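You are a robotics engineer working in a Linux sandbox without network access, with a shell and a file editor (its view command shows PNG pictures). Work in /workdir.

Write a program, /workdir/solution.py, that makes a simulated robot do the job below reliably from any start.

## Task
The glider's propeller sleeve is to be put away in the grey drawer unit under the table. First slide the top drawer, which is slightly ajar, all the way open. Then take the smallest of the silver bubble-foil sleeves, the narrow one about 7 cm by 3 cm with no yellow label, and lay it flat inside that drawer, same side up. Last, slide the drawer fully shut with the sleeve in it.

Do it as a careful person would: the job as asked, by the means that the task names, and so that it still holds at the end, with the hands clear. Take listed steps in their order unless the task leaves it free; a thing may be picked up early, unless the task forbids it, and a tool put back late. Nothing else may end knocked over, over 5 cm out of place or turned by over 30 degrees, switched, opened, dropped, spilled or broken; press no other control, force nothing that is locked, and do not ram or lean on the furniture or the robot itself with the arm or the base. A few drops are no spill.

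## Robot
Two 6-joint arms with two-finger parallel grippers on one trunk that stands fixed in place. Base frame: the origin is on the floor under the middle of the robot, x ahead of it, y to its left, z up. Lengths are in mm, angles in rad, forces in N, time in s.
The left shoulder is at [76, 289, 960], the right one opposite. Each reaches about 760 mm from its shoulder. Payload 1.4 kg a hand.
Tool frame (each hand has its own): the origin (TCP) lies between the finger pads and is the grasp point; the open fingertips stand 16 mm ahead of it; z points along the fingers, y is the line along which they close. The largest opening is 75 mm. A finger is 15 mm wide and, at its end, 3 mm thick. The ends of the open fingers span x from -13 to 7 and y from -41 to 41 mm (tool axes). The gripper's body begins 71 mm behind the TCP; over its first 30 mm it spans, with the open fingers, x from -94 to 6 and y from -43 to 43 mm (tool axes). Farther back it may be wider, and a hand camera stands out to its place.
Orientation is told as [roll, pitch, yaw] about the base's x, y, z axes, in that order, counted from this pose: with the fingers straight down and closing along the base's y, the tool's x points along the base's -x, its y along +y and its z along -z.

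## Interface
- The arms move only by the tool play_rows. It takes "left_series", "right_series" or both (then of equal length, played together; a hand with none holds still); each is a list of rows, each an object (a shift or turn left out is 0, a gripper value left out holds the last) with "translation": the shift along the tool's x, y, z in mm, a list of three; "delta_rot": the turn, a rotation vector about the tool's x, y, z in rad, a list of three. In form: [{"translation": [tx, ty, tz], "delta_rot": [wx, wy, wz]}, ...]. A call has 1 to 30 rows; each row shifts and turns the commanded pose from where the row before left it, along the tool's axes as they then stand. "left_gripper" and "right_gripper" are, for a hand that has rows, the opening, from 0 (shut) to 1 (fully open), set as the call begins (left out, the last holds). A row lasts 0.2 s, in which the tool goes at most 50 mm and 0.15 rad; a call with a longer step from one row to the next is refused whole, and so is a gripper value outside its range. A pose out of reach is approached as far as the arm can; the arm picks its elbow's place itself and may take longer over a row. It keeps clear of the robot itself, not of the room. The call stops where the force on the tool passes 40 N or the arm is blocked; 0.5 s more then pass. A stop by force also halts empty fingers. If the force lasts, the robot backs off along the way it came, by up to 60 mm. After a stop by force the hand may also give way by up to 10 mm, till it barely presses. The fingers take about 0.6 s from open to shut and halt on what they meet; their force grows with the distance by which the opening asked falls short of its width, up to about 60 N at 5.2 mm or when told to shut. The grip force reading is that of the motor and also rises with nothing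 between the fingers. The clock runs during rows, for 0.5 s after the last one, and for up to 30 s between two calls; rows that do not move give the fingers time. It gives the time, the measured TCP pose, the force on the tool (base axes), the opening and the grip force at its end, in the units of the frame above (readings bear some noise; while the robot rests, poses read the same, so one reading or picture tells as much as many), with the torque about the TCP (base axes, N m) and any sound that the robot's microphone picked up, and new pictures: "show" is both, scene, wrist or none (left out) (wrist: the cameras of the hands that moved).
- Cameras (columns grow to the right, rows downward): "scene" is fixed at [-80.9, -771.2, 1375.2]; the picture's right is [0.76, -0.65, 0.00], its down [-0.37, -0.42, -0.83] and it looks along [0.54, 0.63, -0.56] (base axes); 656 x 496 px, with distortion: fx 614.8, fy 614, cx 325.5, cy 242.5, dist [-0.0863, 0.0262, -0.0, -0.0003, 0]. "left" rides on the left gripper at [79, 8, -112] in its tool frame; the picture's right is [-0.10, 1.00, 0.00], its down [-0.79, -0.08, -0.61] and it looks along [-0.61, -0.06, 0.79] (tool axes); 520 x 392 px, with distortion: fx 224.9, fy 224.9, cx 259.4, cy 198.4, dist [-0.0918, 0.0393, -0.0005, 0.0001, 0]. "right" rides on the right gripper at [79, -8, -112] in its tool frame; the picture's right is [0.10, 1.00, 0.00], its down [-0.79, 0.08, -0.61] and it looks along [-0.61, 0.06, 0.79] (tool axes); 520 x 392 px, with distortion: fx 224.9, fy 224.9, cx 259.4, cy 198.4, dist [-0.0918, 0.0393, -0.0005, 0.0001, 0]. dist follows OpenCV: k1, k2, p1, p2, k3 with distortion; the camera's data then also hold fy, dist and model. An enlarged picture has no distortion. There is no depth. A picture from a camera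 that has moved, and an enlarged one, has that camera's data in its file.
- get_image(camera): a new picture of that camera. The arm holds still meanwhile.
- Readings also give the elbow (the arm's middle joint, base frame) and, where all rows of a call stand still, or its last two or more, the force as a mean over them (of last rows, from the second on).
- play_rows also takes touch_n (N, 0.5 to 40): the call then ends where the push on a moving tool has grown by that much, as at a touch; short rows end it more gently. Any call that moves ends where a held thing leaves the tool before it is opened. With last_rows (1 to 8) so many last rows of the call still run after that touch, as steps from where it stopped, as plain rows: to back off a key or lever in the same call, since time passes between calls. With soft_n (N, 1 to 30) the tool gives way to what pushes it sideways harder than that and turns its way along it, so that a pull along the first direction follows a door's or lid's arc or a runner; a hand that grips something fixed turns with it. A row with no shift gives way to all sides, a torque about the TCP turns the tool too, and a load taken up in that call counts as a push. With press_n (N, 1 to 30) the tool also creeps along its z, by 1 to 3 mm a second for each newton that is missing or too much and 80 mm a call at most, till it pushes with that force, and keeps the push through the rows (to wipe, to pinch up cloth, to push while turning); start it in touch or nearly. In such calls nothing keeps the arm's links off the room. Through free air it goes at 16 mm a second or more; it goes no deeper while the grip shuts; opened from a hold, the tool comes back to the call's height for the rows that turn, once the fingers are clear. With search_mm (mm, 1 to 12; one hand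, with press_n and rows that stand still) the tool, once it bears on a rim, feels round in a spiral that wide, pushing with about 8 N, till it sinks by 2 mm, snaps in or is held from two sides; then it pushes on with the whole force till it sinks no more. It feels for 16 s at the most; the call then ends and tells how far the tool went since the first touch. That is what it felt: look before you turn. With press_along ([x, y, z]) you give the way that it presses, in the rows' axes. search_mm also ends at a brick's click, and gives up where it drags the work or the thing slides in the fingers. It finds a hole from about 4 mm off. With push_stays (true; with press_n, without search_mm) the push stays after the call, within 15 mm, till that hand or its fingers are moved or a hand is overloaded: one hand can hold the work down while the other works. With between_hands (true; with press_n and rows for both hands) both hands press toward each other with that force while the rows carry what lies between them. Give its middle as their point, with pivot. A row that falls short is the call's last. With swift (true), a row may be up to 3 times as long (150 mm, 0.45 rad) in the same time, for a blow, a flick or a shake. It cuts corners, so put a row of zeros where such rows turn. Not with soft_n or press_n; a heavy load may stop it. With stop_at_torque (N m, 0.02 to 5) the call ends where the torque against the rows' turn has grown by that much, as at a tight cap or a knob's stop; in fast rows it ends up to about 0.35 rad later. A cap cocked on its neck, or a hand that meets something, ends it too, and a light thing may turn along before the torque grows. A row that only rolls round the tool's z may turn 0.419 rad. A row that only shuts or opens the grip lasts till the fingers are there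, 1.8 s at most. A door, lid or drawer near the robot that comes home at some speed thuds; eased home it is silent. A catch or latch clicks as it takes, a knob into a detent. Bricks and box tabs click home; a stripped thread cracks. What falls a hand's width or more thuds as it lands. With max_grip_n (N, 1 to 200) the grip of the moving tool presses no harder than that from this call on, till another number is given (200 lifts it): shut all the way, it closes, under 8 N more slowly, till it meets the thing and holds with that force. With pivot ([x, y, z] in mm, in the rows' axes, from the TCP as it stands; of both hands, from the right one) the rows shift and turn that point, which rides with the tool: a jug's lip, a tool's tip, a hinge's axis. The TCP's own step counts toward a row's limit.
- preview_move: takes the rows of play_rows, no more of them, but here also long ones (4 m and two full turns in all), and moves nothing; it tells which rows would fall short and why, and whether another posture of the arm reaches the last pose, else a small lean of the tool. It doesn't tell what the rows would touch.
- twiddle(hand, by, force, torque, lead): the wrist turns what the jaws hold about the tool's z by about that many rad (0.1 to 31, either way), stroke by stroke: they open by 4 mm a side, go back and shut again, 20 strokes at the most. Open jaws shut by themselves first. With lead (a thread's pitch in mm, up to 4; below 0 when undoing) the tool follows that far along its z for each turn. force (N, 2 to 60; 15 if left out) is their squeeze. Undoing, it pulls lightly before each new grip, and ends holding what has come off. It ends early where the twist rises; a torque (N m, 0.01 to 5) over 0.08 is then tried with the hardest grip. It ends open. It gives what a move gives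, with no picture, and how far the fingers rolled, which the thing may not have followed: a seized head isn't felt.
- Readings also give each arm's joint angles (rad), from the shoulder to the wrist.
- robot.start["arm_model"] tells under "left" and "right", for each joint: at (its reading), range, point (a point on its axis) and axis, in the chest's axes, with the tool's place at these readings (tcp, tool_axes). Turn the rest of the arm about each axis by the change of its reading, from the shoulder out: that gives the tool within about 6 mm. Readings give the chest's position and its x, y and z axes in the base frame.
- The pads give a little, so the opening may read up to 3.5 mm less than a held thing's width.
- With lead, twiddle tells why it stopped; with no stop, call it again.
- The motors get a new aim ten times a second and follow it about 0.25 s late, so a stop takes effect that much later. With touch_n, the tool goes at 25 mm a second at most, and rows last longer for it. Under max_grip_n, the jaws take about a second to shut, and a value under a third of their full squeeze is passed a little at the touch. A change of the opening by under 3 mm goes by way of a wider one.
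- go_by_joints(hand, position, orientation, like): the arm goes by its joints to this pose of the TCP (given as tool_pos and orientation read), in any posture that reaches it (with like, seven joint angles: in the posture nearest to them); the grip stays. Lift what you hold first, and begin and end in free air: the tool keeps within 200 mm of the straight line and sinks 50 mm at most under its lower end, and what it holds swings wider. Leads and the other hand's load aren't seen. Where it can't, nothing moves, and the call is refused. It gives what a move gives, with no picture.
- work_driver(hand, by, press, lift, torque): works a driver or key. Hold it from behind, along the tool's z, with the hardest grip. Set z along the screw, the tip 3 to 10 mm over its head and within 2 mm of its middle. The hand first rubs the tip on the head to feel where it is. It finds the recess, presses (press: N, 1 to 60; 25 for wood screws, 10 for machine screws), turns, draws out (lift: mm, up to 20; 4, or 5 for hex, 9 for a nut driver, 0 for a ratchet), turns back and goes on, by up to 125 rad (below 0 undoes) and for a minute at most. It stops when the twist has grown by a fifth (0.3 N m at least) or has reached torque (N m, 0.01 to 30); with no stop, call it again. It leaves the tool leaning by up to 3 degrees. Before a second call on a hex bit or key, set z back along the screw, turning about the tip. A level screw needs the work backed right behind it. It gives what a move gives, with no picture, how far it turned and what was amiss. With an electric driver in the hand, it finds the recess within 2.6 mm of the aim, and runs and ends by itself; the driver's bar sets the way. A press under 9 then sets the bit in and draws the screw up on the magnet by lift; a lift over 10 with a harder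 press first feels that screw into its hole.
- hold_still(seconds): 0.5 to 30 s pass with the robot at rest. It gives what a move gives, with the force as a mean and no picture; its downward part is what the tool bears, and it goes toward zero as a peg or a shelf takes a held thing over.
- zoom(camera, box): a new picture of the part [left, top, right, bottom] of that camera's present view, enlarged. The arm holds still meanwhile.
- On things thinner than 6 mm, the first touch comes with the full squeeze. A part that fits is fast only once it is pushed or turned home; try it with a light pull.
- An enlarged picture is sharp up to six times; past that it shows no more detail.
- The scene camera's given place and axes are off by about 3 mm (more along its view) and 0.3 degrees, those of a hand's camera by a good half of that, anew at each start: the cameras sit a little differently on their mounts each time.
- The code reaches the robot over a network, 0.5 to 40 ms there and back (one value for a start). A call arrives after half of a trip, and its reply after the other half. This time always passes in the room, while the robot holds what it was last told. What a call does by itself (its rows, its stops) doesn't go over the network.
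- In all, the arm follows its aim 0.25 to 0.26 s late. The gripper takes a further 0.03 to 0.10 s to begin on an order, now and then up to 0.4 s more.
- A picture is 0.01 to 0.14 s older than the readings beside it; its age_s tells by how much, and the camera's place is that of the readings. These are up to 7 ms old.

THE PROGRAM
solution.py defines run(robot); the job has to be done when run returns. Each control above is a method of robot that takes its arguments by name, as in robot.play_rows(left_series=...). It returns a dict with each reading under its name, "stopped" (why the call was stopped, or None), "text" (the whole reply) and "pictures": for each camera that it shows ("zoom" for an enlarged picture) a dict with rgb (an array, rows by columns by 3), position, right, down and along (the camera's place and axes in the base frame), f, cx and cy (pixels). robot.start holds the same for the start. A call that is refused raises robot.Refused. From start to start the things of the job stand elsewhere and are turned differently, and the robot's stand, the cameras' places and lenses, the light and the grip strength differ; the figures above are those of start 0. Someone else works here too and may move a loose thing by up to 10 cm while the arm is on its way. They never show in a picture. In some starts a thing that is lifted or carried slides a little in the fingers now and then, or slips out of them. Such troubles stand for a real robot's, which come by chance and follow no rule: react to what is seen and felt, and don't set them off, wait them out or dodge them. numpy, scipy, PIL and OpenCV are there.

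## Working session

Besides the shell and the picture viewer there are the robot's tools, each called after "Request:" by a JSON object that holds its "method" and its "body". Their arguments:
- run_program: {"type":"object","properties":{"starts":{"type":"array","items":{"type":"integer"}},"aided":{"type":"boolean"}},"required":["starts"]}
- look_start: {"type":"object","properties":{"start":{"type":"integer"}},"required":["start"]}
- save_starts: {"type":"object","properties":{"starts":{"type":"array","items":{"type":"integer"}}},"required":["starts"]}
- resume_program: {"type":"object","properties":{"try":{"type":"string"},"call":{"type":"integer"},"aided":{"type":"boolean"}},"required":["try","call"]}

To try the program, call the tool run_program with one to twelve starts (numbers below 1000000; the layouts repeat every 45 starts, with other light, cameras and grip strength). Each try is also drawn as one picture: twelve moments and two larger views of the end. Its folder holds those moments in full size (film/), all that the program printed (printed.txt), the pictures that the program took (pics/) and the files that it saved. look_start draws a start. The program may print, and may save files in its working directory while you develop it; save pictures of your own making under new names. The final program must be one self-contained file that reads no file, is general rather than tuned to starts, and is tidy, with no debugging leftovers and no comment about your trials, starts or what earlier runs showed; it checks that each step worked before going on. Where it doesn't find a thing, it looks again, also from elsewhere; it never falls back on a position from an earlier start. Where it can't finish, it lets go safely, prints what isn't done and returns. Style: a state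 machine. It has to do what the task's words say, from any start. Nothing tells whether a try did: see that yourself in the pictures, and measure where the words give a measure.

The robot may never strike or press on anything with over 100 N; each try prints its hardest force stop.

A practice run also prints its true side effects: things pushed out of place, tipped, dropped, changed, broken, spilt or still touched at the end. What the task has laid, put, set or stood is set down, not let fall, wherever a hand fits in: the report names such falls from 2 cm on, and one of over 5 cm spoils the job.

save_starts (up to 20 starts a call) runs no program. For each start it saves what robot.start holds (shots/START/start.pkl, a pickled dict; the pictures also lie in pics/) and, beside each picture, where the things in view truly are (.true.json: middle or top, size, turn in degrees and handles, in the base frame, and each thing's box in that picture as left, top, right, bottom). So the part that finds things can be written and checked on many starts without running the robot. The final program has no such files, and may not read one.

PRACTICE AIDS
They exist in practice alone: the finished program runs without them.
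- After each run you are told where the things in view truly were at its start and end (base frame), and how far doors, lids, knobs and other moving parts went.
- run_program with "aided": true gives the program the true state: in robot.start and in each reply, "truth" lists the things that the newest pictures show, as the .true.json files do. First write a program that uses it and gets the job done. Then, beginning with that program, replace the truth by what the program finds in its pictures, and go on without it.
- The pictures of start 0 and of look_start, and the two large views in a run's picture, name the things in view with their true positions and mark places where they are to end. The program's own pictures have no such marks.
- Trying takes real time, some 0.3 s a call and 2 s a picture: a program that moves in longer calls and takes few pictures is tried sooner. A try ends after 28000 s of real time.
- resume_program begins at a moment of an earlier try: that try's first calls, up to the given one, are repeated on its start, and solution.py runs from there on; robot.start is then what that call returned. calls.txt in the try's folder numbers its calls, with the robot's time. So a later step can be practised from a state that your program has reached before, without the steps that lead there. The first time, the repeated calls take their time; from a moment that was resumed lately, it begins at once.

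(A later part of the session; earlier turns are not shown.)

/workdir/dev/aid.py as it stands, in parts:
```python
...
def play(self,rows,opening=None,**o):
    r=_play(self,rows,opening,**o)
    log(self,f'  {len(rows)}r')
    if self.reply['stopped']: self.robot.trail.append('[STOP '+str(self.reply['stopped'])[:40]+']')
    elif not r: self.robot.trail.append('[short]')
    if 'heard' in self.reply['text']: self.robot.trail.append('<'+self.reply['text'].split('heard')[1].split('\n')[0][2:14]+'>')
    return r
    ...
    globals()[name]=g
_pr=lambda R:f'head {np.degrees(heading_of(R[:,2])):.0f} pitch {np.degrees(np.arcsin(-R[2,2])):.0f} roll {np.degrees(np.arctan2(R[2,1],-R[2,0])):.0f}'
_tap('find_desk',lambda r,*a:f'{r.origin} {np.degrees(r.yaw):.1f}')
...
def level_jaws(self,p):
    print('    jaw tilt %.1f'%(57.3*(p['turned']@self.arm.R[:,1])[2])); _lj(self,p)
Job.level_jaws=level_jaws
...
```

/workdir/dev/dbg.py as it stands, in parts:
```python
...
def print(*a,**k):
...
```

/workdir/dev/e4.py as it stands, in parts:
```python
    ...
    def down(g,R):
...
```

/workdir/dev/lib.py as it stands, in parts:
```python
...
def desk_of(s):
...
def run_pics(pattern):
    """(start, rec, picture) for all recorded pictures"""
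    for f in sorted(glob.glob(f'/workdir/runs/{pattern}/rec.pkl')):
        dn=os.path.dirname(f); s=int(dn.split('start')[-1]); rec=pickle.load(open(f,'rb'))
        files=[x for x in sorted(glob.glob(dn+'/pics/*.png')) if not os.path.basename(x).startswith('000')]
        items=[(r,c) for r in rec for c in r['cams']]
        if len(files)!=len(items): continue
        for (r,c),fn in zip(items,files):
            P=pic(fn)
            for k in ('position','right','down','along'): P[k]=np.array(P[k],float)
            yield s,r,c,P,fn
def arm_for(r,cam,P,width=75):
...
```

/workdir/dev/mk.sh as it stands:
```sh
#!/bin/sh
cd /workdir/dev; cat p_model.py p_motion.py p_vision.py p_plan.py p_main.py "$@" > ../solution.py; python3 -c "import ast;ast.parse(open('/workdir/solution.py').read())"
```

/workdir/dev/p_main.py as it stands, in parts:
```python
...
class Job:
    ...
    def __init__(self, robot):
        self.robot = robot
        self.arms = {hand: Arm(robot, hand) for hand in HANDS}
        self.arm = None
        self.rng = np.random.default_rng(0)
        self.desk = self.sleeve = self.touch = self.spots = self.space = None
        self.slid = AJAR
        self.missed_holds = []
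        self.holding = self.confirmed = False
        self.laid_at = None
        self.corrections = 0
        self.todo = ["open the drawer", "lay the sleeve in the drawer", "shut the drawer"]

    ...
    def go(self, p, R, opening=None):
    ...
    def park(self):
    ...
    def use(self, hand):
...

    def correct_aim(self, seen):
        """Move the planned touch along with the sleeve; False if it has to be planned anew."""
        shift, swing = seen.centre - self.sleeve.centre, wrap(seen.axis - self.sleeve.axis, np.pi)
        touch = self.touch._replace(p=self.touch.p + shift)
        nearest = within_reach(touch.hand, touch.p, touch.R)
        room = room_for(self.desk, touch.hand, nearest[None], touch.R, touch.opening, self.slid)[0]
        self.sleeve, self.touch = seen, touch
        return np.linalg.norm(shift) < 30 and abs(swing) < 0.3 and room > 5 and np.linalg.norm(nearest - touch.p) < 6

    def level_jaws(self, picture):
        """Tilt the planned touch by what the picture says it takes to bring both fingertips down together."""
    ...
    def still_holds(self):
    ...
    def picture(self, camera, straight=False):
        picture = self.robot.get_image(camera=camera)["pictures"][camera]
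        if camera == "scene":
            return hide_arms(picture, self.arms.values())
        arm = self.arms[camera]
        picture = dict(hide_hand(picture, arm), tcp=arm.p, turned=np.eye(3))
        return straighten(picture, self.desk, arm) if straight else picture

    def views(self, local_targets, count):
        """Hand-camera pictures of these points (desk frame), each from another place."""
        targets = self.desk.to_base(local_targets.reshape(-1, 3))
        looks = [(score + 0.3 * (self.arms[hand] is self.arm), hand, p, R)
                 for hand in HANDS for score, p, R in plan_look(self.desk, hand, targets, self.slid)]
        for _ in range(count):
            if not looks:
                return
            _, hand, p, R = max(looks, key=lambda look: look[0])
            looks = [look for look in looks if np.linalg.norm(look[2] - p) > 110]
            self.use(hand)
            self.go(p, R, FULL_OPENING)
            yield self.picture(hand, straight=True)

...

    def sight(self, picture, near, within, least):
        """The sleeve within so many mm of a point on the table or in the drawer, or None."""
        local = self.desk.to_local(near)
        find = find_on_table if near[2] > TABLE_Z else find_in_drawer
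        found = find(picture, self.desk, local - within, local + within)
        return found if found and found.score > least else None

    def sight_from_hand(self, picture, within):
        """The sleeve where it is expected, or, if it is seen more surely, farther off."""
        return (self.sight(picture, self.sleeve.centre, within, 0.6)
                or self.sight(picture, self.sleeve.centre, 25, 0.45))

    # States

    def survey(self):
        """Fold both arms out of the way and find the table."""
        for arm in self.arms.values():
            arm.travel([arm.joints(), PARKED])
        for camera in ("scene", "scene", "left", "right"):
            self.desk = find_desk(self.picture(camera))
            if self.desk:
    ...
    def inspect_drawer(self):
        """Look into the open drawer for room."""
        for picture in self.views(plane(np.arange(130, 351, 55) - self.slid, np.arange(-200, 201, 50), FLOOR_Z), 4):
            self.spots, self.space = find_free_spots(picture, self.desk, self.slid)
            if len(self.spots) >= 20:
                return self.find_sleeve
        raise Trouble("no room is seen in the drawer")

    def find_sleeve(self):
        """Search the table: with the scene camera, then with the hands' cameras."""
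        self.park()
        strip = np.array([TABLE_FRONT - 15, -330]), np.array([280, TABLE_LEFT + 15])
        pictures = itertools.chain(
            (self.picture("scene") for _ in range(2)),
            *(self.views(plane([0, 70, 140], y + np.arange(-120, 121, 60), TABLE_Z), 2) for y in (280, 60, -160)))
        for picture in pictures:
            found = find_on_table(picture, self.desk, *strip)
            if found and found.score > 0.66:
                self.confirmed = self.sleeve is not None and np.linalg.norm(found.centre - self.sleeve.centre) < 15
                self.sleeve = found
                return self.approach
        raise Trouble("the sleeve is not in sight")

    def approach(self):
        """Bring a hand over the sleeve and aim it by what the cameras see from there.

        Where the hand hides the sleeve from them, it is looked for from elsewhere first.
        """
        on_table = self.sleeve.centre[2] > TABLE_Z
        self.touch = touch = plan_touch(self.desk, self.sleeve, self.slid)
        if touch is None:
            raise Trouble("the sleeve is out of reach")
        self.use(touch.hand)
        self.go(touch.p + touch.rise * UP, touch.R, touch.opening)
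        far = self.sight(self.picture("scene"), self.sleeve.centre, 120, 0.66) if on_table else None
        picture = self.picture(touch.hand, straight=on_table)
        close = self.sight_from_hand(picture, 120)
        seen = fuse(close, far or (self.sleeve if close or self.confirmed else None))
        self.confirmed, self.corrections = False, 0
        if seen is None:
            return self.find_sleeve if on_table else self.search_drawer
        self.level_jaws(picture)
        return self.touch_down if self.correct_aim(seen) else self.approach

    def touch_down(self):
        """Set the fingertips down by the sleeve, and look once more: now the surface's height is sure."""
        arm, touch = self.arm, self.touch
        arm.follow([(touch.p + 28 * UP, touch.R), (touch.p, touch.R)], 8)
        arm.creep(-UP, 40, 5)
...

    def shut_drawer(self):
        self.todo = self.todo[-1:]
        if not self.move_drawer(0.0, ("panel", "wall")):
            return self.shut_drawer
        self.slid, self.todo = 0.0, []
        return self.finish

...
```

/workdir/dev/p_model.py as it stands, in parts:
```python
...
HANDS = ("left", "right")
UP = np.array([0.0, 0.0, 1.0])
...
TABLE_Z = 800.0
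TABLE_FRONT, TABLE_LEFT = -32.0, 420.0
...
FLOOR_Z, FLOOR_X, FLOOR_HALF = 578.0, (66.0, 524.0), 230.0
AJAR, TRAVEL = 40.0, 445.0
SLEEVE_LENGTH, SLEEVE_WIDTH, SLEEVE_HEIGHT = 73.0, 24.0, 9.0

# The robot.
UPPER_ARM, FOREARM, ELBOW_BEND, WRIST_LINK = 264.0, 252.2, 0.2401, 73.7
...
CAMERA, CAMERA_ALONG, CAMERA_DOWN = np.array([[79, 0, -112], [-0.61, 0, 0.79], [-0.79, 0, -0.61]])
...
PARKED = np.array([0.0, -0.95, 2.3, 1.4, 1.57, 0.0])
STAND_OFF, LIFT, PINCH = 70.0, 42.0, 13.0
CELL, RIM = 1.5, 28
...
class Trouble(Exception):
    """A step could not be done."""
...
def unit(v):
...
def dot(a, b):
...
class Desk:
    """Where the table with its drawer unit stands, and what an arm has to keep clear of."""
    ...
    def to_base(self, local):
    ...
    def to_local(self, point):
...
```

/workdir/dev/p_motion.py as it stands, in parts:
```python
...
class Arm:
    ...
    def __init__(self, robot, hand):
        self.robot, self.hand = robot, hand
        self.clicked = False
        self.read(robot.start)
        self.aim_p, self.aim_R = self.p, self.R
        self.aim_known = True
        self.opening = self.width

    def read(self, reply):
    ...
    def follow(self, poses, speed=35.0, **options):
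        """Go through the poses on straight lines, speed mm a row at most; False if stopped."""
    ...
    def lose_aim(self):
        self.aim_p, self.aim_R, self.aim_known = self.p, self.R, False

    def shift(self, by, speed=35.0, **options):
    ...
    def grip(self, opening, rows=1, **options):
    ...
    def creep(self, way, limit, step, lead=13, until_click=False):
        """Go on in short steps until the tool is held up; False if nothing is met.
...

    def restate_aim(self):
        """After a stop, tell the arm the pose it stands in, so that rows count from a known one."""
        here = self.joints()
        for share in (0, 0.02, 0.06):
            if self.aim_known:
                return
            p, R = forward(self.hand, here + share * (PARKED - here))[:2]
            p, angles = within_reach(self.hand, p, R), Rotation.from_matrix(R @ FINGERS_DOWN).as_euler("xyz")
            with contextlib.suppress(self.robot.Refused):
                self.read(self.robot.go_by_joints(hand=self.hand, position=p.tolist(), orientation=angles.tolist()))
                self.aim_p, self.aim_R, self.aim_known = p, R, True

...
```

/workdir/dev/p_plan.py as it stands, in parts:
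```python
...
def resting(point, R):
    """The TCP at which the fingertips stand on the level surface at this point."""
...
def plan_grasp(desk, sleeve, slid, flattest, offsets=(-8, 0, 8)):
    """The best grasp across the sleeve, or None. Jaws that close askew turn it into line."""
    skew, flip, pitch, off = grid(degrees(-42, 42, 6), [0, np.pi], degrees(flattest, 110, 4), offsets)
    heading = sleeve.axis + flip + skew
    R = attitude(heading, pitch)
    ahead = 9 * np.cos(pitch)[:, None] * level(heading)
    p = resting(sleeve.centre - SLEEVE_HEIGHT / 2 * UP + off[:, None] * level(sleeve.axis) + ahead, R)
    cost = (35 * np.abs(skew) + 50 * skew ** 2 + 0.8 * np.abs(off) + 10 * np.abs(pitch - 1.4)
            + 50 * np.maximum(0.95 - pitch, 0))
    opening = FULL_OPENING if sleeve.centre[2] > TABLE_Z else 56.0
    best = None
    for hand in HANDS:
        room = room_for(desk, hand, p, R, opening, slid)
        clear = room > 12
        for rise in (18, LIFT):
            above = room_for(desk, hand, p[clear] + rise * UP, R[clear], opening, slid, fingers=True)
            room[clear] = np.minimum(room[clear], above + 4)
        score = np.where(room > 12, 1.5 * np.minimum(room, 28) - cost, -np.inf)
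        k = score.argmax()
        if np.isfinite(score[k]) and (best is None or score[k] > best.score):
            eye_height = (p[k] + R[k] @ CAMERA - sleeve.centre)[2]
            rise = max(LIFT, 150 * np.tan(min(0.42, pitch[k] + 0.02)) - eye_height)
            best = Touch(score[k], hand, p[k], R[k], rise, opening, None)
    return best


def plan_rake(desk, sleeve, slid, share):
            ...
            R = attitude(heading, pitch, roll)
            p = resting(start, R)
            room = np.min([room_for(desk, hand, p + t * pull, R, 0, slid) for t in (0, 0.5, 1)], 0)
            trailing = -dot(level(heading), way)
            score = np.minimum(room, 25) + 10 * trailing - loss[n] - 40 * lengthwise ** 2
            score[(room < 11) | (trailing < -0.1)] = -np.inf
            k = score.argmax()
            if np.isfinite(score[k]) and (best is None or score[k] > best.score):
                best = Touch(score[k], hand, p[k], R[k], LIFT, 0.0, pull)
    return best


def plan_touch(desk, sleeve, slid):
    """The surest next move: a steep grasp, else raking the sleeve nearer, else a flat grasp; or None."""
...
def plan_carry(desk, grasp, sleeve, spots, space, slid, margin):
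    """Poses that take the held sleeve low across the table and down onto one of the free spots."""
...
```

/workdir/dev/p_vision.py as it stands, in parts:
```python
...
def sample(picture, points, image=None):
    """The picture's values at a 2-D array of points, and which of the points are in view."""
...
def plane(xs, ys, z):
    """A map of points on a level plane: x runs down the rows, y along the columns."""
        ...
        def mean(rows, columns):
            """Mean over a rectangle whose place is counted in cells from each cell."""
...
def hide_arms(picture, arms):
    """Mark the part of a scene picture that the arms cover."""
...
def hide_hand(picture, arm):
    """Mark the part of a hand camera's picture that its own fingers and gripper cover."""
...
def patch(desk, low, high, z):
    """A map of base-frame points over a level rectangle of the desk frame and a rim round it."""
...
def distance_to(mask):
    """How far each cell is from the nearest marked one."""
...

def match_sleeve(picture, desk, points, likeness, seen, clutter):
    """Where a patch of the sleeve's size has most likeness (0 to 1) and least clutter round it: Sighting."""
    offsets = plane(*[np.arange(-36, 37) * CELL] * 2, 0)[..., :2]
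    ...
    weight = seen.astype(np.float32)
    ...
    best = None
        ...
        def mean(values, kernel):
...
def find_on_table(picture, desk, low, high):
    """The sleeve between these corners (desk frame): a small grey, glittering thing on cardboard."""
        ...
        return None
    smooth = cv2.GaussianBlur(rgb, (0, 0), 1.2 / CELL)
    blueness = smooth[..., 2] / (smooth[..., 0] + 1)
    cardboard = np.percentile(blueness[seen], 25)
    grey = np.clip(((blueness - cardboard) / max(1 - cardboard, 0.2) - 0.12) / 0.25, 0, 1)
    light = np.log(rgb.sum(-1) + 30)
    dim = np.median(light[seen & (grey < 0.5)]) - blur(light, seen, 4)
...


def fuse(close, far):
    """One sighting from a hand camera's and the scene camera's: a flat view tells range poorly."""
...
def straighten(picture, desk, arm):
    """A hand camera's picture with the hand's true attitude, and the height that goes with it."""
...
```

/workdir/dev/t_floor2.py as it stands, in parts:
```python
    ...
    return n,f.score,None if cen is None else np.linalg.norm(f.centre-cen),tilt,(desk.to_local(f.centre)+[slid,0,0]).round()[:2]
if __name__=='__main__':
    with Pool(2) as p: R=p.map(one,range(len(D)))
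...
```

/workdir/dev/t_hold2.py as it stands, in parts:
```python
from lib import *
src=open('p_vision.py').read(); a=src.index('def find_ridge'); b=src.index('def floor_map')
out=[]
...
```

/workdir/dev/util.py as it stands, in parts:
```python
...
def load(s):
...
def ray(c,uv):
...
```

View /tmp/a.png

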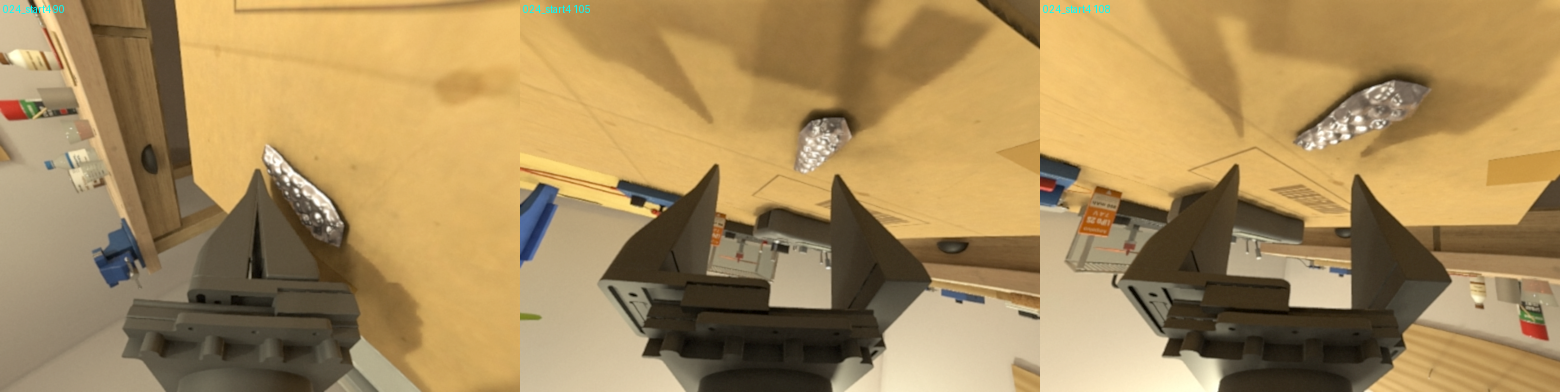

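```bash
cd /workdir/dev; cat > mks.py <<'E'
from lib import *
import re
out=[]
for s,r,c,P,fn in itertools.chain(run_pics('019*'),run_pics('02*')):
    if c not in HANDS or r['tag'] not in ('approach','rake','touch_down'): continue
    t=r['truth'].get('padded propeller sleeve')
    if not t or t['tilt']>10 or t['centre'][2]<800: continue
    desk=desk_of(s)[0]; A=arm_for(r,c,P); P=straighten(hide_hand(P,A),desk,A)
    Rt=P['turned']@A.R
    rest=resting(np.array([0,0,800.]),Rt)[2]+A.width/2*abs(Rt[2,1])
    out.append(dict(n=f"{fn.split('/')[3][:3]}_{s} {r['n']} {r['tag'][:5]} {c[0]}",P=P,o=desk.origin,yaw=desk.yaw,cen=np.array(t['centre']),ax=np.radians(t['yaw']+15),p=A.p,R=A.R,rest=rest,touch=r['tag']=='touch_down'))
pickle.dump(out,open('/tmp/hov.pkl','wb')); print(len(out))
E
python3 mks.py
cat > t_size.py <<'E'
from lib import *
from multiprocessing import Pool
D=pickle.load(open('/tmp/hov.pkl','rb'))
def blob(P,desk,f):
    l=desk.to_local(f.centre); points=patch(desk,l-45,l+45,804.5); rgb,seen=sample(P,points)
    smooth=cv2.GaussianBlur(rgb,(0,0),0.8); b=smooth[...,2]/(smooth[...,0]+1); c=np.percentile(b[seen],25)
    grey=((b-c)/max(1-c,0.2)>0.25)&seen
    grey=cv2.morphologyEx(grey.astype(np.uint8),cv2.MORPH_CLOSE,np.ones((3,3)))
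    n,lab=cv2.connectedComponents(grey); m=len(lab)//2
    k=np.bincount(lab[m-6:m+7,m-6:m+7].ravel(),minlength=2)[1:].argmax()+1; B=lab==k
    if B.sum()<20: return None
    cut=(cv2.dilate(B.astype(np.uint8),np.ones((3,3)))>0)&~np.pad(seen[1:-1,1:-1],1)
    return points[B],cut.sum(),B,rgb
def one(d):
    P=dict(d['P']); desk=Desk(d['o'],d['yaw'])
    if d['touch']: P['position']=P['position']+UP*(d['rest']-P['tcp'][2])
    l=desk.to_local(d['cen']); f=find_on_table(P,desk,l-90,l+90)
    if f is None or f.score<0.45: return None
    b=blob(P,desk,f)
    if b is None: return None
    pts,cut,B,rgb=b; c=pts.mean(0); ray=c-P['position']; cot=np.hypot(*ray[:2])/-ray[2]; side=unit(np.cross(ray,UP))
    return dict(n=d['n'],touch=d['touch'],area=len(pts)*CELL**2,cot=cot,w=np.ptp(pts@side),cut=cut,c=c,eye=P['position'],cen=d['cen'],f=f.centre,B=B,rgb=rgb,tcp=P['tcp'],p=d['p'],rest=d['rest'],score=f.score)
if __name__=='__main__':
    with Pool(2) as p: R=[r for r in p.map(one,D) if r]
    pickle.dump(R,open('/tmp/size.pkl','wb'))
    for r in R:
        if r['touch'] and r['cut']<4: print(r['n'],f"area {r['area']:.0f} cot {r['cot']:.1f} w {r['w']:.0f} cut {r['cut']}")
E
python3 t_size.py
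```

```text
139
022_17 65 touch r area 1274 cot 3.3 w 23 cut 0
022_36 87 touch l area 1683 cot 3.9 w 36 cut 0
022_41 76 touch l area 2164 cot 5.0 w 51 cut 0
022_41 136 touch l area 1564 cot 4.1 w 29 cut 0
022_41 152 touch l area 1627 cot 3.8 w 29 cut 0
022_41 164 touch l area 1667 cot 3.8 w 25 cut 0
023_36 84 touch l area 1640 cot 3.8 w 34 cut 0
023_41 78 touch l area 2295 cot 5.8 w 49 cut 0
023_41 83 touch l area 1357 cot 4.4 w 40 cut 0
023_41 92 touch l area 2306 cot 5.9 w 48 cut 0
023_41 102 touch l area 2356 cot 5.7 w 49 cut 0
024_1 59 touch r area 1508 cot 2.8 w 34 cut 0
024_15 85 touch l area 1976 cot 4.7 w 26 cut 0
024_21 72 touch l area 2340 cot 4.3 w 51 cut 0
024_36 84 touch l area 1654 cot 3.7 w 35 cut 0
024_4 115 touch r area 1681 cot 1.7 w 59 cut 0
024_4 124 touch r area 1647 cot 2.7 w 29 cut 0
024_4 129 touch r area 1690 cot 2.8 w 32 cut 0
024_41 74 touch l area 2279 cot 5.6 w 48 cut 0
024_5 72 touch l area 1960 cot 4.6 w 28 cut 0
024_8 80 touch l area 1800 cot 3.6 w 44 cut 0
```

```bash
cd /workdir/dev; cat > /tmp/q.py <<'E'
import pickle,numpy as np
R=pickle.load(open('/tmp/size.pkl','rb')); E=[]
for r in R:
    if r['touch']: continue
    b=3.4*r['cot']*r['w']; s=(b+np.sqrt(b*b+4*r['area']*1350))/(2*r['area'])
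    new=r['eye']+s*(r['c']-r['eye']); dz=804.5-new[2]
    e0=np.linalg.norm((r['f']-r['cen'])[:2]); e1=np.linalg.norm((new-r['cen'])[:2])
    if r['cut']<4: E.append((e0,e1))
    if e0>24 or e1>22: print(r['n'],f"sc {r['score']:.2f} cot {r['cot']:.1f} cut {r['cut']} s {s:.2f} e {e0:.0f}->{e1:.0f} dz {dz+r['tcp'][2]-r['p'][2]:.0f}")
E=np.array(E); print(len(E),E.mean(0),np.percentile(E,90,axis=0), len([r for r in R if not r['touch']]))
E
python3 /tmp/q.py
```

```text
022_17 40 appro l sc 0.50 cot 1.7 cut 26 s 1.42 e 11->67 dz 40
022_17 45 appro l sc 0.55 cot 1.7 cut 26 s 1.37 e 8->59 dz 36
022_20 48 appro l sc 0.64 cot 4.0 cut 0 s 0.80 e 32->3 dz -15
022_20 68 appro l sc 0.57 cot 4.2 cut 0 s 0.78 e 35->4 dz -15
022_20 83 appro l sc 0.55 cot 4.2 cut 0 s 0.77 e 36->3 dz -16
022_20 108 appro l sc 0.52 cot 4.8 cut 0 s 0.73 e 81->3 dz -18
022_6 49 appro r sc 0.58 cot 3.6 cut 25 s 1.49 e 31->105 dz 25
022_6 54 appro r sc 0.63 cot 3.5 cut 25 s 1.42 e 27->88 dz 21
022_6 69 appro r sc 0.47 cot 4.3 cut 0 s 1.02 e 109->135 dz 4
023_41 65 appro l sc 0.55 cot 1.2 cut 18 s 1.46 e 37->9 dz 47
023_41 70 appro l sc 0.68 cot 1.2 cut 16 s 1.30 e 35->2 dz 33
023_6 45 appro r sc 0.46 cot 3.4 cut 25 s 1.67 e 33->127 dz 32
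023_6 50 appro r sc 0.46 cot 3.3 cut 25 s 1.66 e 36->135 dz 35
024_4 57 rake l sc 0.78 cot 2.6 cut 20 s 1.21 e 7->58 dz 18
024_4 81 rake l sc 0.74 cot 1.8 cut 0 s 0.87 e 33->12 dz -18
024_4 90 appro r sc 0.73 cot 1.0 cut 3 s 0.82 e 37->15 dz -33
024_4 94 appro l sc 0.65 cot 0.8 cut 35 s 1.24 e 6->26 dz 25
024_4 105 appro r sc 0.75 cot 1.9 cut 0 s 0.76 e 71->21 dz -26
024_4 108 appro r sc 0.69 cot 1.4 cut 0 s 0.72 e 79->25 dz -33
024_4 120 appro r sc 0.81 cot 2.1 cut 0 s 0.84 e 34->19 dz -17
68 [15.93510983 10.88475345] [34.33872279 15.91357166] 89
```

```bash
cd /workdir/dev; python3 - <<'E'
def sub(f,a,b):
    s=open(f).read(); assert s.count(a)==1,(f,a,s.count(a)); open(f,'w').write(s.replace(a,b))
sub('p_vision.py','''    smooth = cv2.GaussianBlur(rgb, (0, 0), 1.2 / CELL)
    blueness = smooth[..., 2] / (smooth[..., 0] + 1)
    cardboard = np.percentile(blueness[seen], 25)
    grey = np.clip(((blueness - cardboard) / max(1 - cardboard, 0.2) - 0.12) / 0.25, 0, 1)
''','''    grey = greyness(rgb, seen)
''')
sub('p_vision.py','''def match_sleeve(''','''def greyness(rgb, seen):
    """0 for the colour of the cardboard, which has to fill much of the map, and 1 for grey."""
    smooth = cv2.GaussianBlur(rgb, (0, 0), 1.2 / CELL)
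    blueness = smooth[..., 2] / (smooth[..., 0] + 1)
    cardboard = np.percentile(blueness[seen], 25)
    return np.clip(((blueness - cardboard) / max(1 - cardboard, 0.2) - 0.12) / 0.25, 0, 1)


def match_sleeve(''')
sub('p_vision.py','''def fuse(close, far):''','''def find_from_close_by(picture, desk, low, high):
    """As find_on_table, for a hand's camera: its height is unsure, so the sleeve's size in the picture sets it."""
    found = find_on_table(picture, desk, low, high)
    if found is None or found.score < 0.4:
        return found
    local = desk.to_local(found.centre)
    points = patch(desk, local - 40, local + 40, local[2])
    rgb, seen = sample(picture, points)
    grey = cv2.morphologyEx(np.uint8((greyness(rgb, seen) > 0.5) & seen), cv2.MORPH_CLOSE, np.ones((3, 3)))
    labels = cv2.connectedComponents(grey)[1]
    middle = labels[np.linalg.norm(points - found.centre, axis=-1) < 12]
    blob = labels == np.bincount(middle, minlength=2)[1:].argmax() + 1
    if blob.sum() < 100:
        return found
    ray = points[blob].mean(0) - found.eye
    area, flank = blob.sum() * CELL ** 2, SLEEVE_FLANK * np.ptp(points[blob] @ np.cross(ray, UP)) / -ray[2]
    scale = (flank + np.sqrt(flank ** 2 + 4 * area * SLEEVE_AREA)) / (2 * area)
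    partly_hidden = (blob & (distance_to(~seen) < 2.5)).sum() > 3
    scale = np.clip(scale, 0.6, 1.0 if partly_hidden else 1.5)
    raised = dict(picture, position=found.eye - (scale - 1) * ray[2] * UP)
    local = desk.to_local(found.eye + scale * ray)
    return find_on_table(raised, desk, local - 18, local + 18)


def fuse(close, far):''')
sub('p_model.py','SLEEVE_LENGTH, SLEEVE_WIDTH, SLEEVE_HEIGHT = 73.0, 24.0, 9.0\n','SLEEVE_LENGTH, SLEEVE_WIDTH, SLEEVE_HEIGHT = 73.0, 24.0, 9.0\nSLEEVE_AREA, SLEEVE_FLANK = 1350.0, 3.4\n')
sub('p_model.py','STAND_OFF, LIFT, PINCH = 70.0, 42.0, 13.0','STAND_OFF, HOVER, LIFT, PINCH = 70.0, 62.0, 42.0, 13.0')
sub('p_plan.py','rise = max(LIFT, 150','rise = max(HOVER, 150')
sub('p_plan.py','R[k], LIFT, 0.0, pull','R[k], HOVER, 0.0, pull')
sub('p_motion.py','''    def restate_aim(self):''','''    def settle(self):
        """Wait for the arm to come to rest: stretched far out, it trails its aim by a second or more."""
        for _ in range(6):
            before = self.p
            self.read(self.robot.hold_still(seconds=0.5))
            if np.linalg.norm(self.p - before) < 1.5:
                return

    def restate_aim(self):''')
sub('p_motion.py','''        self.aim_p, self.aim_R, self.aim_known = self.p, self.R, False''','''        self.aim_p, self.aim_R = self.p, self.R
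        self.aim_known = "the commanded pose is now the measured one" in self.reply["text"]''')
s=open('p_main.py').read()
a=s.index('    def find_sleeve(self):'); b=s.index('    def shut_drawer(self):')
s=s[:a]+'''    def find_sleeve(self):
        """Search with the scene camera, then with the hands' cameras; in the drawer too once it was lifted."""
        self.park()
        table = find_on_table, np.array([TABLE_FRONT - 15, -330]), np.array([280, TABLE_LEFT + 15])
        drawer = find_in_drawer, (FLOOR_X[0] - self.slid, -FLOOR_HALF), (FLOOR_X[1] - 40 - self.slid, FLOOR_HALF)
        searches = [(table, (self.picture("scene") for _ in range(2)))]
        if self.was_lifted:
            searches += [(drawer, self.views(np.arange(100, 431, 55) - self.slid, np.arange(-200, 201, 50), FLOOR_Z, 4))]
        searches += [(table, self.views([0, 70, 140], y + np.arange(-120, 121, 60), TABLE_Z, 2)) for y in (280, 60, -160)]
        for (find, low, high), pictures in searches:
            for picture in pictures:
                found = find(picture, self.desk, low, high)
                if found and found.score > 0.64:
                    self.confirmed = self.sleeve is not None and np.linalg.norm(found.centre - self.sleeve.centre) < 15
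                    self.sleeve = found
                    return self.approach
        raise Trouble("the sleeve is not in sight")

    def approach(self):
        """Bring a hand over the sleeve and aim it by what the cameras see from there.

        Where the hand hides the sleeve from them, it is looked for from elsewhere first.
        """
        self.touch = touch = plan_touch(self.desk, self.sleeve, self.slid)
        if touch is None:
            raise Trouble("the sleeve is out of reach")
        arm = self.use(touch.hand)
        self.go(touch.p + touch.rise * UP, touch.R, touch.opening)
        picture = self.picture(touch.hand, straight=self.on_table())
        close = self.sight_from_hand(picture, 120)
        far = self.sight(find_on_table, self.picture("scene"), self.sleeve.centre, 120, 0.66) if self.on_table() else None
        seen = fuse(close, far or (self.sleeve if close or self.confirmed else None))
        self.confirmed, self.corrections = False, 0
        if seen is None:
            return self.find_sleeve
        self.sag = UP * (arm.aim_p - picture["tcp"] - (close.eye - picture["position"] if close else 0))
        self.level_jaws(picture)
        return self.touch_down if self.correct_aim(seen) else self.approach

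    def touch_down(self):
        """Set the fingertips down by the sleeve, and look once more before a grasp."""
        arm, touch = self.arm, self.touch
        arm.follow([(touch.p + self.sag + rise * UP, touch.R) for rise in (LIFT, 8)], 8)
        if not arm.creep(-UP, 80, 5):
            return self.approach
        if touch.pull is not None:
            return self.rake
        if (touch.p + touch.R @ CAMERA - self.sleeve.centre)[2] < 18:
            return self.pick_up
        picture = self.picture(touch.hand, straight=self.on_table())
        picture["position"] = picture["position"] + touch.p - picture["tcp"]
        self.level_jaws(picture)
        seen = self.sight_from_hand(picture, 100)
        self.corrections += 1
        miss = seen.centre - self.sleeve.centre if seen else np.zeros(3)
        if np.hypot(dot(miss, touch.R[:, 1]), 0.4 * np.linalg.norm(miss)) < 6 + 3 * self.corrections:
            return self.pick_up
        self.rise(LIFT)
        return self.touch_down if self.correct_aim(seen) else self.approach

    def rake(self):
        """Draw the sleeve nearer with the shut fingertips."""
        arm, touch = self.arm, self.touch
        arm.shift(7 * UP)
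        arm.shift(touch.pull, 9)
        arm.shift(20 * UP - 10 * unit(touch.pull), 10)
        self.touch = touch._replace(p=touch.p + touch.pull)
        self.rise(HOVER + 10)
        picture = self.picture(touch.hand, straight=True)
        self.sleeve = self.sight(find_from_close_by, picture, self.sleeve.centre + touch.pull / 2, 150, 0.6)
        return self.approach if self.sleeve else self.find_sleeve

    def pick_up(self):
        """Close the jaws on the sleeve, no farther than would tip it on edge, and lift it."""
        arm, touch = self.arm, self.touch
        arm.follow([(arm.aim_p + 4 * UP, touch.R)])
        arm.grip(PINCH, rows=8, max_grip_n=10)
        self.holding = True
        if self.still_holds():
            self.was_lifted = True
            self.rise(LIFT)
        if self.still_holds():
            return self.lay_down
        arm.grip(touch.opening)
        self.rise(touch.rise)
        return self.approach

    def lay_down(self):
        """Carry the sleeve into the drawer, set it down on the floor and let go."""
        arm = self.arm
        paths = (plan_carry(self.desk, self.touch, self.sleeve, self.spots, self.space, self.slid, margin)
                 for margin in (11, 7, 3))
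        path = next(filter(None, paths), None)
        if path is None:
            raise Trouble("there is no way into the drawer for the sleeve")
        *lead, over, near, (p, R) = path
        if not arm.follow([(point + self.sag, axes) for point, axes in lead] + [over, near], 22) and self.still_holds():
            self.go(*near)
        if self.still_holds():
            arm.follow([(p + 10 * UP, R)], 8)
        set_down = self.still_holds() and arm.creep(-UP, 80, 5)
        arm.grip(50, rows=3)
        self.holding = False
        arm.shift(80 * UP, 10)
        self.sleeve, self.laid_at = None, p
        return self.check_sleeve if set_down else self.find_sleeve

    def check_sleeve(self):
        """See that the sleeve lies where it was set down."""
        x, y, _ = self.desk.to_local(self.laid_at)
        around = np.array([-50, 0, 50])
        for picture in itertools.chain([self.picture(self.arm.hand)], self.views(x + around, y + around, FLOOR_Z, 2)):
            if self.sight(find_in_drawer, picture, self.laid_at, 60, 0.45):
                self.todo.pop(0)
                return self.shut_drawer
        return self.find_sleeve

'''+s[b:]
s=s.replace("        self.todo = self.todo[-1:]\n","")
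a=s.index('    def sight(self'); b=s.index('    # States')
s=s[:a]+'''    def on_table(self):
        return self.sleeve.centre[2] > TABLE_Z

    def sight(self, find, picture, near, within, least):
        """The sleeve within so many mm of a point, if it is seen surely enough; else None."""
        local = self.desk.to_local(near)
        found = find(picture, self.desk, local - within, local + within)
        return found if found and found.score > least else None

    def sight_from_hand(self, picture, within):
        """The sleeve seen surely within so many mm of its expected place, or dimly right there; else None."""
        find = find_from_close_by if self.on_table() else find_in_drawer
        return (self.sight(find, picture, self.sleeve.centre, within, 0.6)
                or self.sight(find, picture, self.sleeve.centre, 25, 0.45))

'''+s[b:]
s=s.replace('''    def views(self, local_targets, count):
        """Hand-camera pictures of these points (desk frame), each from another place."""
        targets = self.desk.to_base(local_targets.reshape(-1, 3))''','''    def views(self, xs, ys, z, count):
        """Hand-camera pictures of this grid of points (desk frame), each from another place."""
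        targets = self.desk.to_base(plane(xs, ys, z).reshape(-1, 3))''')
s=s.replace("self.views(plane(np.arange(130, 351, 55) - self.slid, np.arange(-200, 201, 50), FLOOR_Z), 4)","self.views(np.arange(130, 351, 55) - self.slid, np.arange(-200, 201, 50), FLOOR_Z, 4)")
s=s.replace('''        picture = self.robot.get_image(camera=camera)["pictures"][camera]
        if camera == "scene":
            return hide_arms(picture, self.arms.values())
        arm = self.arms[camera]
        picture = dict(hide_hand(picture, arm), tcp=arm.p, turned=np.eye(3))
''','''        if camera == "scene":
            return hide_arms(self.robot.get_image(camera=camera)["pictures"][camera], self.arms.values())
        arm = self.arms[camera]
        arm.settle()
        picture = hide_hand(self.robot.get_image(camera=camera)["pictures"][camera], arm)
        picture = dict(picture, tcp=arm.p, turned=np.eye(3))
''')
s=s.replace('''    def correct_aim(self, seen):''','''    def rise(self, height):
        """Take the hand up to this height over the planned touch."""
        self.arm.follow([(self.touch.p + self.sag + height * UP, self.arm.aim_R)], 8)
        self.arm.settle()

    def correct_aim(self, seen):''')
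s=s.replace('''        self.holding = self.confirmed = False
        self.laid_at = None
''','''        self.holding = self.was_lifted = self.confirmed = False
        self.sag = np.zeros(3)
''').replace("self.spots = self.space = None","self.spots = self.space = self.laid_at = None").replace("> 20:\n                    raise","> 30:\n                    raise")
open('p_main.py','w').write(s)
s=open('aid.py').read()
s=s.replace("print('    jaw tilt %.1f'%(57.3*(p['turned']@self.arm.R[:,1])[2]))","print('    jaw tilt %.1f sag %.0f'%(57.3*(p['turned']@self.arm.R[:,1])[2],self.sag[2]))").replace("np.arcsin(-R[2,2])","np.arcsin(np.clip(-R[2,2],-1,1))")
s=s.replace("'[STOP '+str(self.reply['stopped'])[:40]+']'","'[STOP '+str(self.reply['stopped']).split(': ')[1][:16]+']'")
open('aid.py','w').write(s)
E
cat > /tmp/q.py <<'E'
import sys; sys.path.insert(0,'/workdir/dev')
from lib import *
from multiprocessing import Pool
D=pickle.load(open('/tmp/hov.pkl','rb'))
def one(d):
    P=dict(d['P']); desk=Desk(d['o'],d['yaw'])
    if d['touch']: P['position']=P['position']+UP*(d['rest']-P['tcp'][2])
    l=desk.to_local(d['cen']); a=find_on_table(P,desk,l-110,l+110); b=find_from_close_by(P,desk,l-110,l+110)
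    g=lambda f:(0,999) if f is None else (f.score,np.linalg.norm(f.centre-d['cen']))
    return d['n'],g(a),g(b)
with Pool(2) as p: R=p.map(one,D)
for k in (1,2):
    e=np.array([r[k][1] for r in R if r[k][0]>0.6]); print(len(e),len(R),e.mean().round(1),np.sort(e)[-6:].round())
print([(r[0],np.round(r[1],2).tolist(),np.round(r[2],2).tolist()) for r in R if r[2][0]>0.6 and r[2][1]>26])
E
python3 /tmp/q.py
```

```text
102 139 13.7 [ 36.  36.  37.  70.  78. 126.]
110 139 11.3 [ 22.  23.  27.  28.  37. 133.]
[('022_6 54 appro r', [0.64, 27.04], [0.61, 27.94]), ('022_6 69 appro r', [0.86, 126.4], [0.84, 132.89]), ('023_41 70 appro l', [0.68, 36.24], [0.71, 36.83]), ('024_4 108 appro r', [0.71, 78.12], [0.91, 27.17])]
```

```bash
cd /workdir/dev; python3 - <<'E'
s=open('p_motion.py').read()
s=s.replace('''        self.aim_p, self.aim_R = self.p, self.R
        self.aim_known = "the commanded pose is now the measured one" in self.reply["text"]''','''        self.aim_p, self.aim_R, self.aim_known = self.p, self.R, False''')
open('p_motion.py','w').write(s)
E
./mk.sh dbg.py aid.py; python3 -m pyflakes ../solution.py 2>&1 | head
```

```text
python3.13: No module named pyflakes
```

Request:
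{"method": "run_program", "body": {"starts": [41,4,26,33,35,32,2], "aided": true}}

```text
start 41: the program ran to its end; ended at 201 s after 141 calls; force stops 0; side effects: none; picture: runs/025_start41/film.png
truly, at the start (base frame, mm): top table drawer unit drawer middle [787.0, -90.0, 588.0], slid to 40.0 (shut 0.0, open 445.0); padded propeller sleeve middle [680.0, 166.0, 804.0], turned -97.0 degrees
truly, at the end (base frame, mm): top table drawer unit drawer middle [827.0, -90.0, 588.0], slid to 0.0 (shut 0.0, open 445.0); padded propeller sleeve middle [873.0, 28.0, 583.0], turned -27.0 degrees; vice screw bar middle [80.0, 655.0, 896.0], turned to -0.0 degrees (shut 0.0, open 200.0); vice jaw middle [80.0, 730.0, 920.0], slid to -0.0 (shut 0.0, open 80.0)
truly, parts that move: top table drawer unit drawer slides from 0 (shut) to 445 (open) mm: 40 at the start, 0 to 445 on the way, 0 at the end; vice jaw slides from 0 (shut) to 80 (open) mm: -0 at the start, -0 to -0 on the way, -0 at the end; vice screw bar turns from 0 (shut) to 200 (open) degrees: -0 at the start, -0 to -0 on the way, -0 at the end; second table drawer unit drawer slides from 0 (shut) to 445 (open) mm: 0 at the start, 0 to 0 on the way, 0 at the end; calibrate button slides from 0 (shut) to 2 (open) mm: -0 at the start, -0 to -0 on the way, -0 at the end; third table drawer unit drawer slides from 0 (shut) to 445 (open) mm: 0 at the start, 0 to 0 on the way, 0 at the end; throttle stick turns from -28 (shut) to 28 (open) degrees: -28 at the start, -28 to -28 on the way, -28 at the end; aileron stick turns from -28 (shut) to 28 (open) degrees: -0 at the start, -0 to -0 on the way, -0 at the end
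! surv open4 insp find appr touc pick lay_ chec shut3 <click> fini

start 4: the program ran to its end; ended at 241 s after 142 calls; force stops 0; side effects: none; picture: runs/025_start4/film.png
truly, at the start (base frame, mm): top table drawer unit drawer middle [634.0, -337.0, 588.0], slid to 40.0 (shut 0.0, open 445.0); padded propeller sleeve middle [744.0, 49.0, 804.0], turned -45.0 degrees
truly, at the end (base frame, mm): top table drawer unit drawer middle [663.0, -366.0, 588.0], slid to 0.0 (shut 0.0, open 445.0); padded propeller sleeve middle [843.0, -339.0, 583.0], turned 26.0 degrees
truly, parts that move: top table drawer unit drawer slides from 0 (shut) to 445 (open) mm: 40 at the start, 0 to 445 on the way, 0 at the end; second table drawer unit drawer slides from 0 (shut) to 445 (open) mm: 0 at the start, 0 to 0 on the way, 0 at the end; third table drawer unit drawer slides from 0 (shut) to 445 (open) mm: 0 at the start, 0 to 0 on the way, 0 at the end; calibrate button slides from 0 (shut) to 2 (open) mm: -0 at the start, -0 to -0 on the way, -0 at the end; throttle stick turns from -28 (shut) to 28 (open) degrees: -28 at the start, -28 to -28 on the way, -28 at the end; transmitter power switch slides from 0 (shut) to 12 (open) mm: 0 at the start, 0 to 0 on the way, 0 at the end; aileron stick turns from -28 (shut) to 28 (open) degrees: -0 at the start, -0 to -0 on the way, -0 at the end; rate switch turns from -18 (shut) to 18 (open) degrees: -18 at the start, -18 to -18 on the way, -18 at the end
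! surv open2 insp find appr touc rake appr touc rake appr2 touc rake appr touc pick lay_ chec shut2 <click> fini

start 26: the program ran to its end; ended at 217 s after 146 calls; force stops 0; side effects: none; picture: runs/025_start26/film.png
truly, at the start (base frame, mm): top table drawer unit drawer middle [787.0, -240.0, 588.0], slid to 40.0 (shut 0.0, open 445.0); padded propeller sleeve middle [694.0, 29.0, 804.0], turned 16.0 degrees
truly, at the end (base frame, mm): top table drawer unit drawer middle [827.0, -240.0, 588.0], slid to 0.0 (shut 0.0, open 445.0); padded propeller sleeve middle [895.0, -106.0, 583.0], turned -8.0 degrees; vice screw bar middle [80.0, 505.0, 896.0], turned to -0.0 degrees (shut 0.0, open 200.0); vice jaw middle [80.0, 580.0, 920.0], slid to -0.0 (shut 0.0, open 80.0)
truly, parts that move: top table drawer unit drawer slides from 0 (shut) to 445 (open) mm: 40 at the start, 0 to 445 on the way, 0 at the end; vice screw bar turns from 0 (shut) to 200 (open) degrees: -0 at the start, -0 to -0 on the way, -0 at the end; vice jaw slides from 0 (shut) to 80 (open) mm: -0 at the start, -0 to -0 on the way, -0 at the end; second table drawer unit drawer slides from 0 (shut) to 445 (open) mm: 0 at the start, 0 to 0 on the way, 0 at the end; calibrate button slides from 0 (shut) to 2 (open) mm: -0 at the start, -0 to -0 on the way, -0 at the end; third table drawer unit drawer slides from 0 (shut) to 445 (open) mm: 0 at the start, 0 to 0 on the way, 0 at the end; throttle stick turns from -28 (shut) to 28 (open) degrees: -28 at the start, -28 to -28 on the way, -28 at the end; aileron stick turns from -28 (shut) to 28 (open) degrees: -0 at the start, -0 to -0 on the way, -0 at the end
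! surv open3 [short] open insp find appr touc rake appr touc pick lay_ chec shut2 <click> fini

start 33: the program ran to its end; ended at 291 s after 185 calls; force stops 1, the hardest at 40 N; side effects: none; picture: runs/025_start33/film.png
truly, at the start (base frame, mm): top table drawer unit drawer middle [787.0, -90.0, 588.0], slid to 40.0 (shut 0.0, open 445.0); padded propeller sleeve middle [694.0, 6.0, 804.0], turned -8.0 degrees
truly, at the end (base frame, mm): top table drawer unit drawer middle [827.0, -90.0, 588.0], slid to 0.0 (shut 0.0, open 445.0); padded propeller sleeve middle [900.0, 3.0, 583.0], turned -49.0 degrees
truly, parts that move: top table drawer unit drawer slides from 0 (shut) to 445 (open) mm: 40 at the start, 0 to 445 on the way, 0 at the end; second table drawer unit drawer slides from 0 (shut) to 445 (open) mm: 0 at the start, 0 to 0 on the way, 0 at the end; third table drawer unit drawer slides from 0 (shut) to 445 (open) mm: 0 at the start, 0 to 0 on the way, 0 at the end; calibrate button slides from 0 (shut) to 2 (open) mm: -0 at the start, -0 to -0 on the way, -0 at the end; aileron stick turns from -28 (shut) to 28 (open) degrees: -0 at the start, -0 to -0 on the way, -0 at the end; servo tester switch slides from 0 (shut) to 12 (open) mm: 0 at the start, 0 to 0 on the way, 0 at the end; flap switch turns from -18 (shut) to 18 (open) degrees: -18 at the start, -18 to -18 on the way, -18 at the end; transmitter power switch slides from 0 (shut) to 12 (open) mm: 0 at the start, 0 to 0 on the way, 0 at the end
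! surv open4 insp find appr touc rake appr touc rake appr touc pick lay_ chec shut4 <click> fini

start 35: the program ran to its end; ended at 280 s after 159 calls; force stops 0; side effects: none; picture: runs/025_start35/film.png
truly, at the start (base frame, mm): top table drawer unit drawer middle [634.0, -337.0, 588.0], slid to 40.0 (shut 0.0, open 445.0); padded propeller sleeve middle [735.0, -21.0, 804.0], turned 14.0 degrees
truly, at the end (base frame, mm): top table drawer unit drawer middle [663.0, -366.0, 588.0], slid to 0.0 (shut 0.0, open 445.0); padded propeller sleeve middle [821.0, -322.0, 583.0], turned 46.0 degrees
truly, parts that move: top table drawer unit drawer slides from 0 (shut) to 445 (open) mm: 40 at the start, 0 to 445 on the way, 0 at the end; second table drawer unit drawer slides from 0 (shut) to 445 (open) mm: 0 at the start, 0 to 0 on the way, 0 at the end; third table drawer unit drawer slides from 0 (shut) to 445 (open) mm: 0 at the start, 0 to 0 on the way, 0 at the end; calibrate button slides from 0 (shut) to 2 (open) mm: -0 at the start, -0 to -0 on the way, -0 at the end; throttle stick turns from -28 (shut) to 28 (open) degrees: -28 at the start, -28 to -28 on the way, -28 at the end; transmitter power switch slides from 0 (shut) to 12 (open) mm: 0 at the start, 0 to 0 on the way, 0 at the end; aileron stick turns from -28 (shut) to 28 (open) degrees: -0 at the start, -0 to -0 on the way, -0 at the end; flap switch turns from -18 (shut) to 18 (open) degrees: -18 at the start, -18 to -18 on the way, -18 at the end
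! surv open2 insp find appr touc rake appr touc rake appr find appr touc rake find appr touc2 pick lay_ chec shut2 <click> fini

start 32: the program ran to its end; ended at 222 s after 151 calls; force stops 1, the hardest at 40 N; side effects: none; picture: runs/025_start32/film.png
truly, at the start (base frame, mm): top table drawer unit drawer middle [737.0, -140.0, 588.0], slid to 40.0 (shut 0.0, open 445.0); padded propeller sleeve middle [661.0, 63.0, 804.0], turned 116.0 degrees
truly, at the end (base frame, mm): top table drawer unit drawer middle [777.0, -140.0, 588.0], slid to 0.0 (shut 0.0, open 445.0); padded propeller sleeve middle [839.0, -24.0, 583.0], turned 148.0 degrees
truly, parts that move: top table drawer unit drawer slides from 0 (shut) to 445 (open) mm: 40 at the start, 0 to 445 on the way, 0 at the end; second table drawer unit drawer slides from 0 (shut) to 445 (open) mm: 0 at the start, 0 to 0 on the way, 0 at the end; third table drawer unit drawer slides from 0 (shut) to 445 (open) mm: 0 at the start, 0 to 0 on the way, 0 at the end; calibrate button slides from 0 (shut) to 2 (open) mm: -0 at the start, -0 to -0 on the way, -0 at the end; aileron stick turns from -28 (shut) to 28 (open) degrees: -0 at the start, -0 to -0 on the way, -0 at the end; transmitter power switch slides from 0 (shut) to 12 (open) mm: 0 at the start, 0 to 0 on the way, 0 at the end; throttle stick turns from -28 (shut) to 28 (open) degrees: -28 at the start, -28 to -28 on the way, -28 at the end; flap switch turns from -18 (shut) to 18 (open) degrees: -18 at the start, -18 to -18 on the way, -18 at the end
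! surv open3 [short] open [short]2 open [STOP the force on the] insp find appr touc pick lay_ chec shut2 <click> fini [short]

start 2: the program ran to its end; ended at 204 s after 125 calls; force stops 0; side effects: none; picture: runs/025_start2/film.png
truly, at the start (base frame, mm): top table drawer unit drawer middle [887.0, -190.0, 588.0], slid to 40.0 (shut 0.0, open 445.0); padded propeller sleeve middle [769.0, 172.0, 804.0], turned -125.0 degrees
truly, at the end (base frame, mm): top table drawer unit drawer middle [927.0, -190.0, 588.0], slid to 0.0 (shut 0.0, open 445.0); padded propeller sleeve middle [987.0, -39.0, 583.0], turned 178.0 degrees
truly, parts that move: top table drawer unit drawer slides from 0 (shut) to 445 (open) mm: 40 at the start, 0 to 445 on the way, 0 at the end; second table drawer unit drawer slides from 0 (shut) to 445 (open) mm: 0 at the start, 0 to 0 on the way, 0 at the end; third table drawer unit drawer slides from 0 (shut) to 445 (open) mm: 0 at the start, 0 to 0 on the way, 0 at the end; calibrate button slides from 0 (shut) to 2 (open) mm: -0 at the start, -0 to -0 on the way, -0 at the end; throttle stick turns from -28 (shut) to 28 (open) degrees: -28 at the start, -28 to -28 on the way, -28 at the end; transmitter power switch slides from 0 (shut) to 12 (open) mm: 0 at the start, 0 to 0 on the way, 0 at the end; rate switch turns from -18 (shut) to 18 (open) degrees: -18 at the start, -18 to -18 on the way, -18 at the end; aileron stick turns from -28 (shut) to 28 (open) degrees: -0 at the start, -0 to -0 on the way, -0 at the end
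! surv open2 insp find appr touc rake appr touc rake appr touc pick lay_ chec shut2 <click> fini
```

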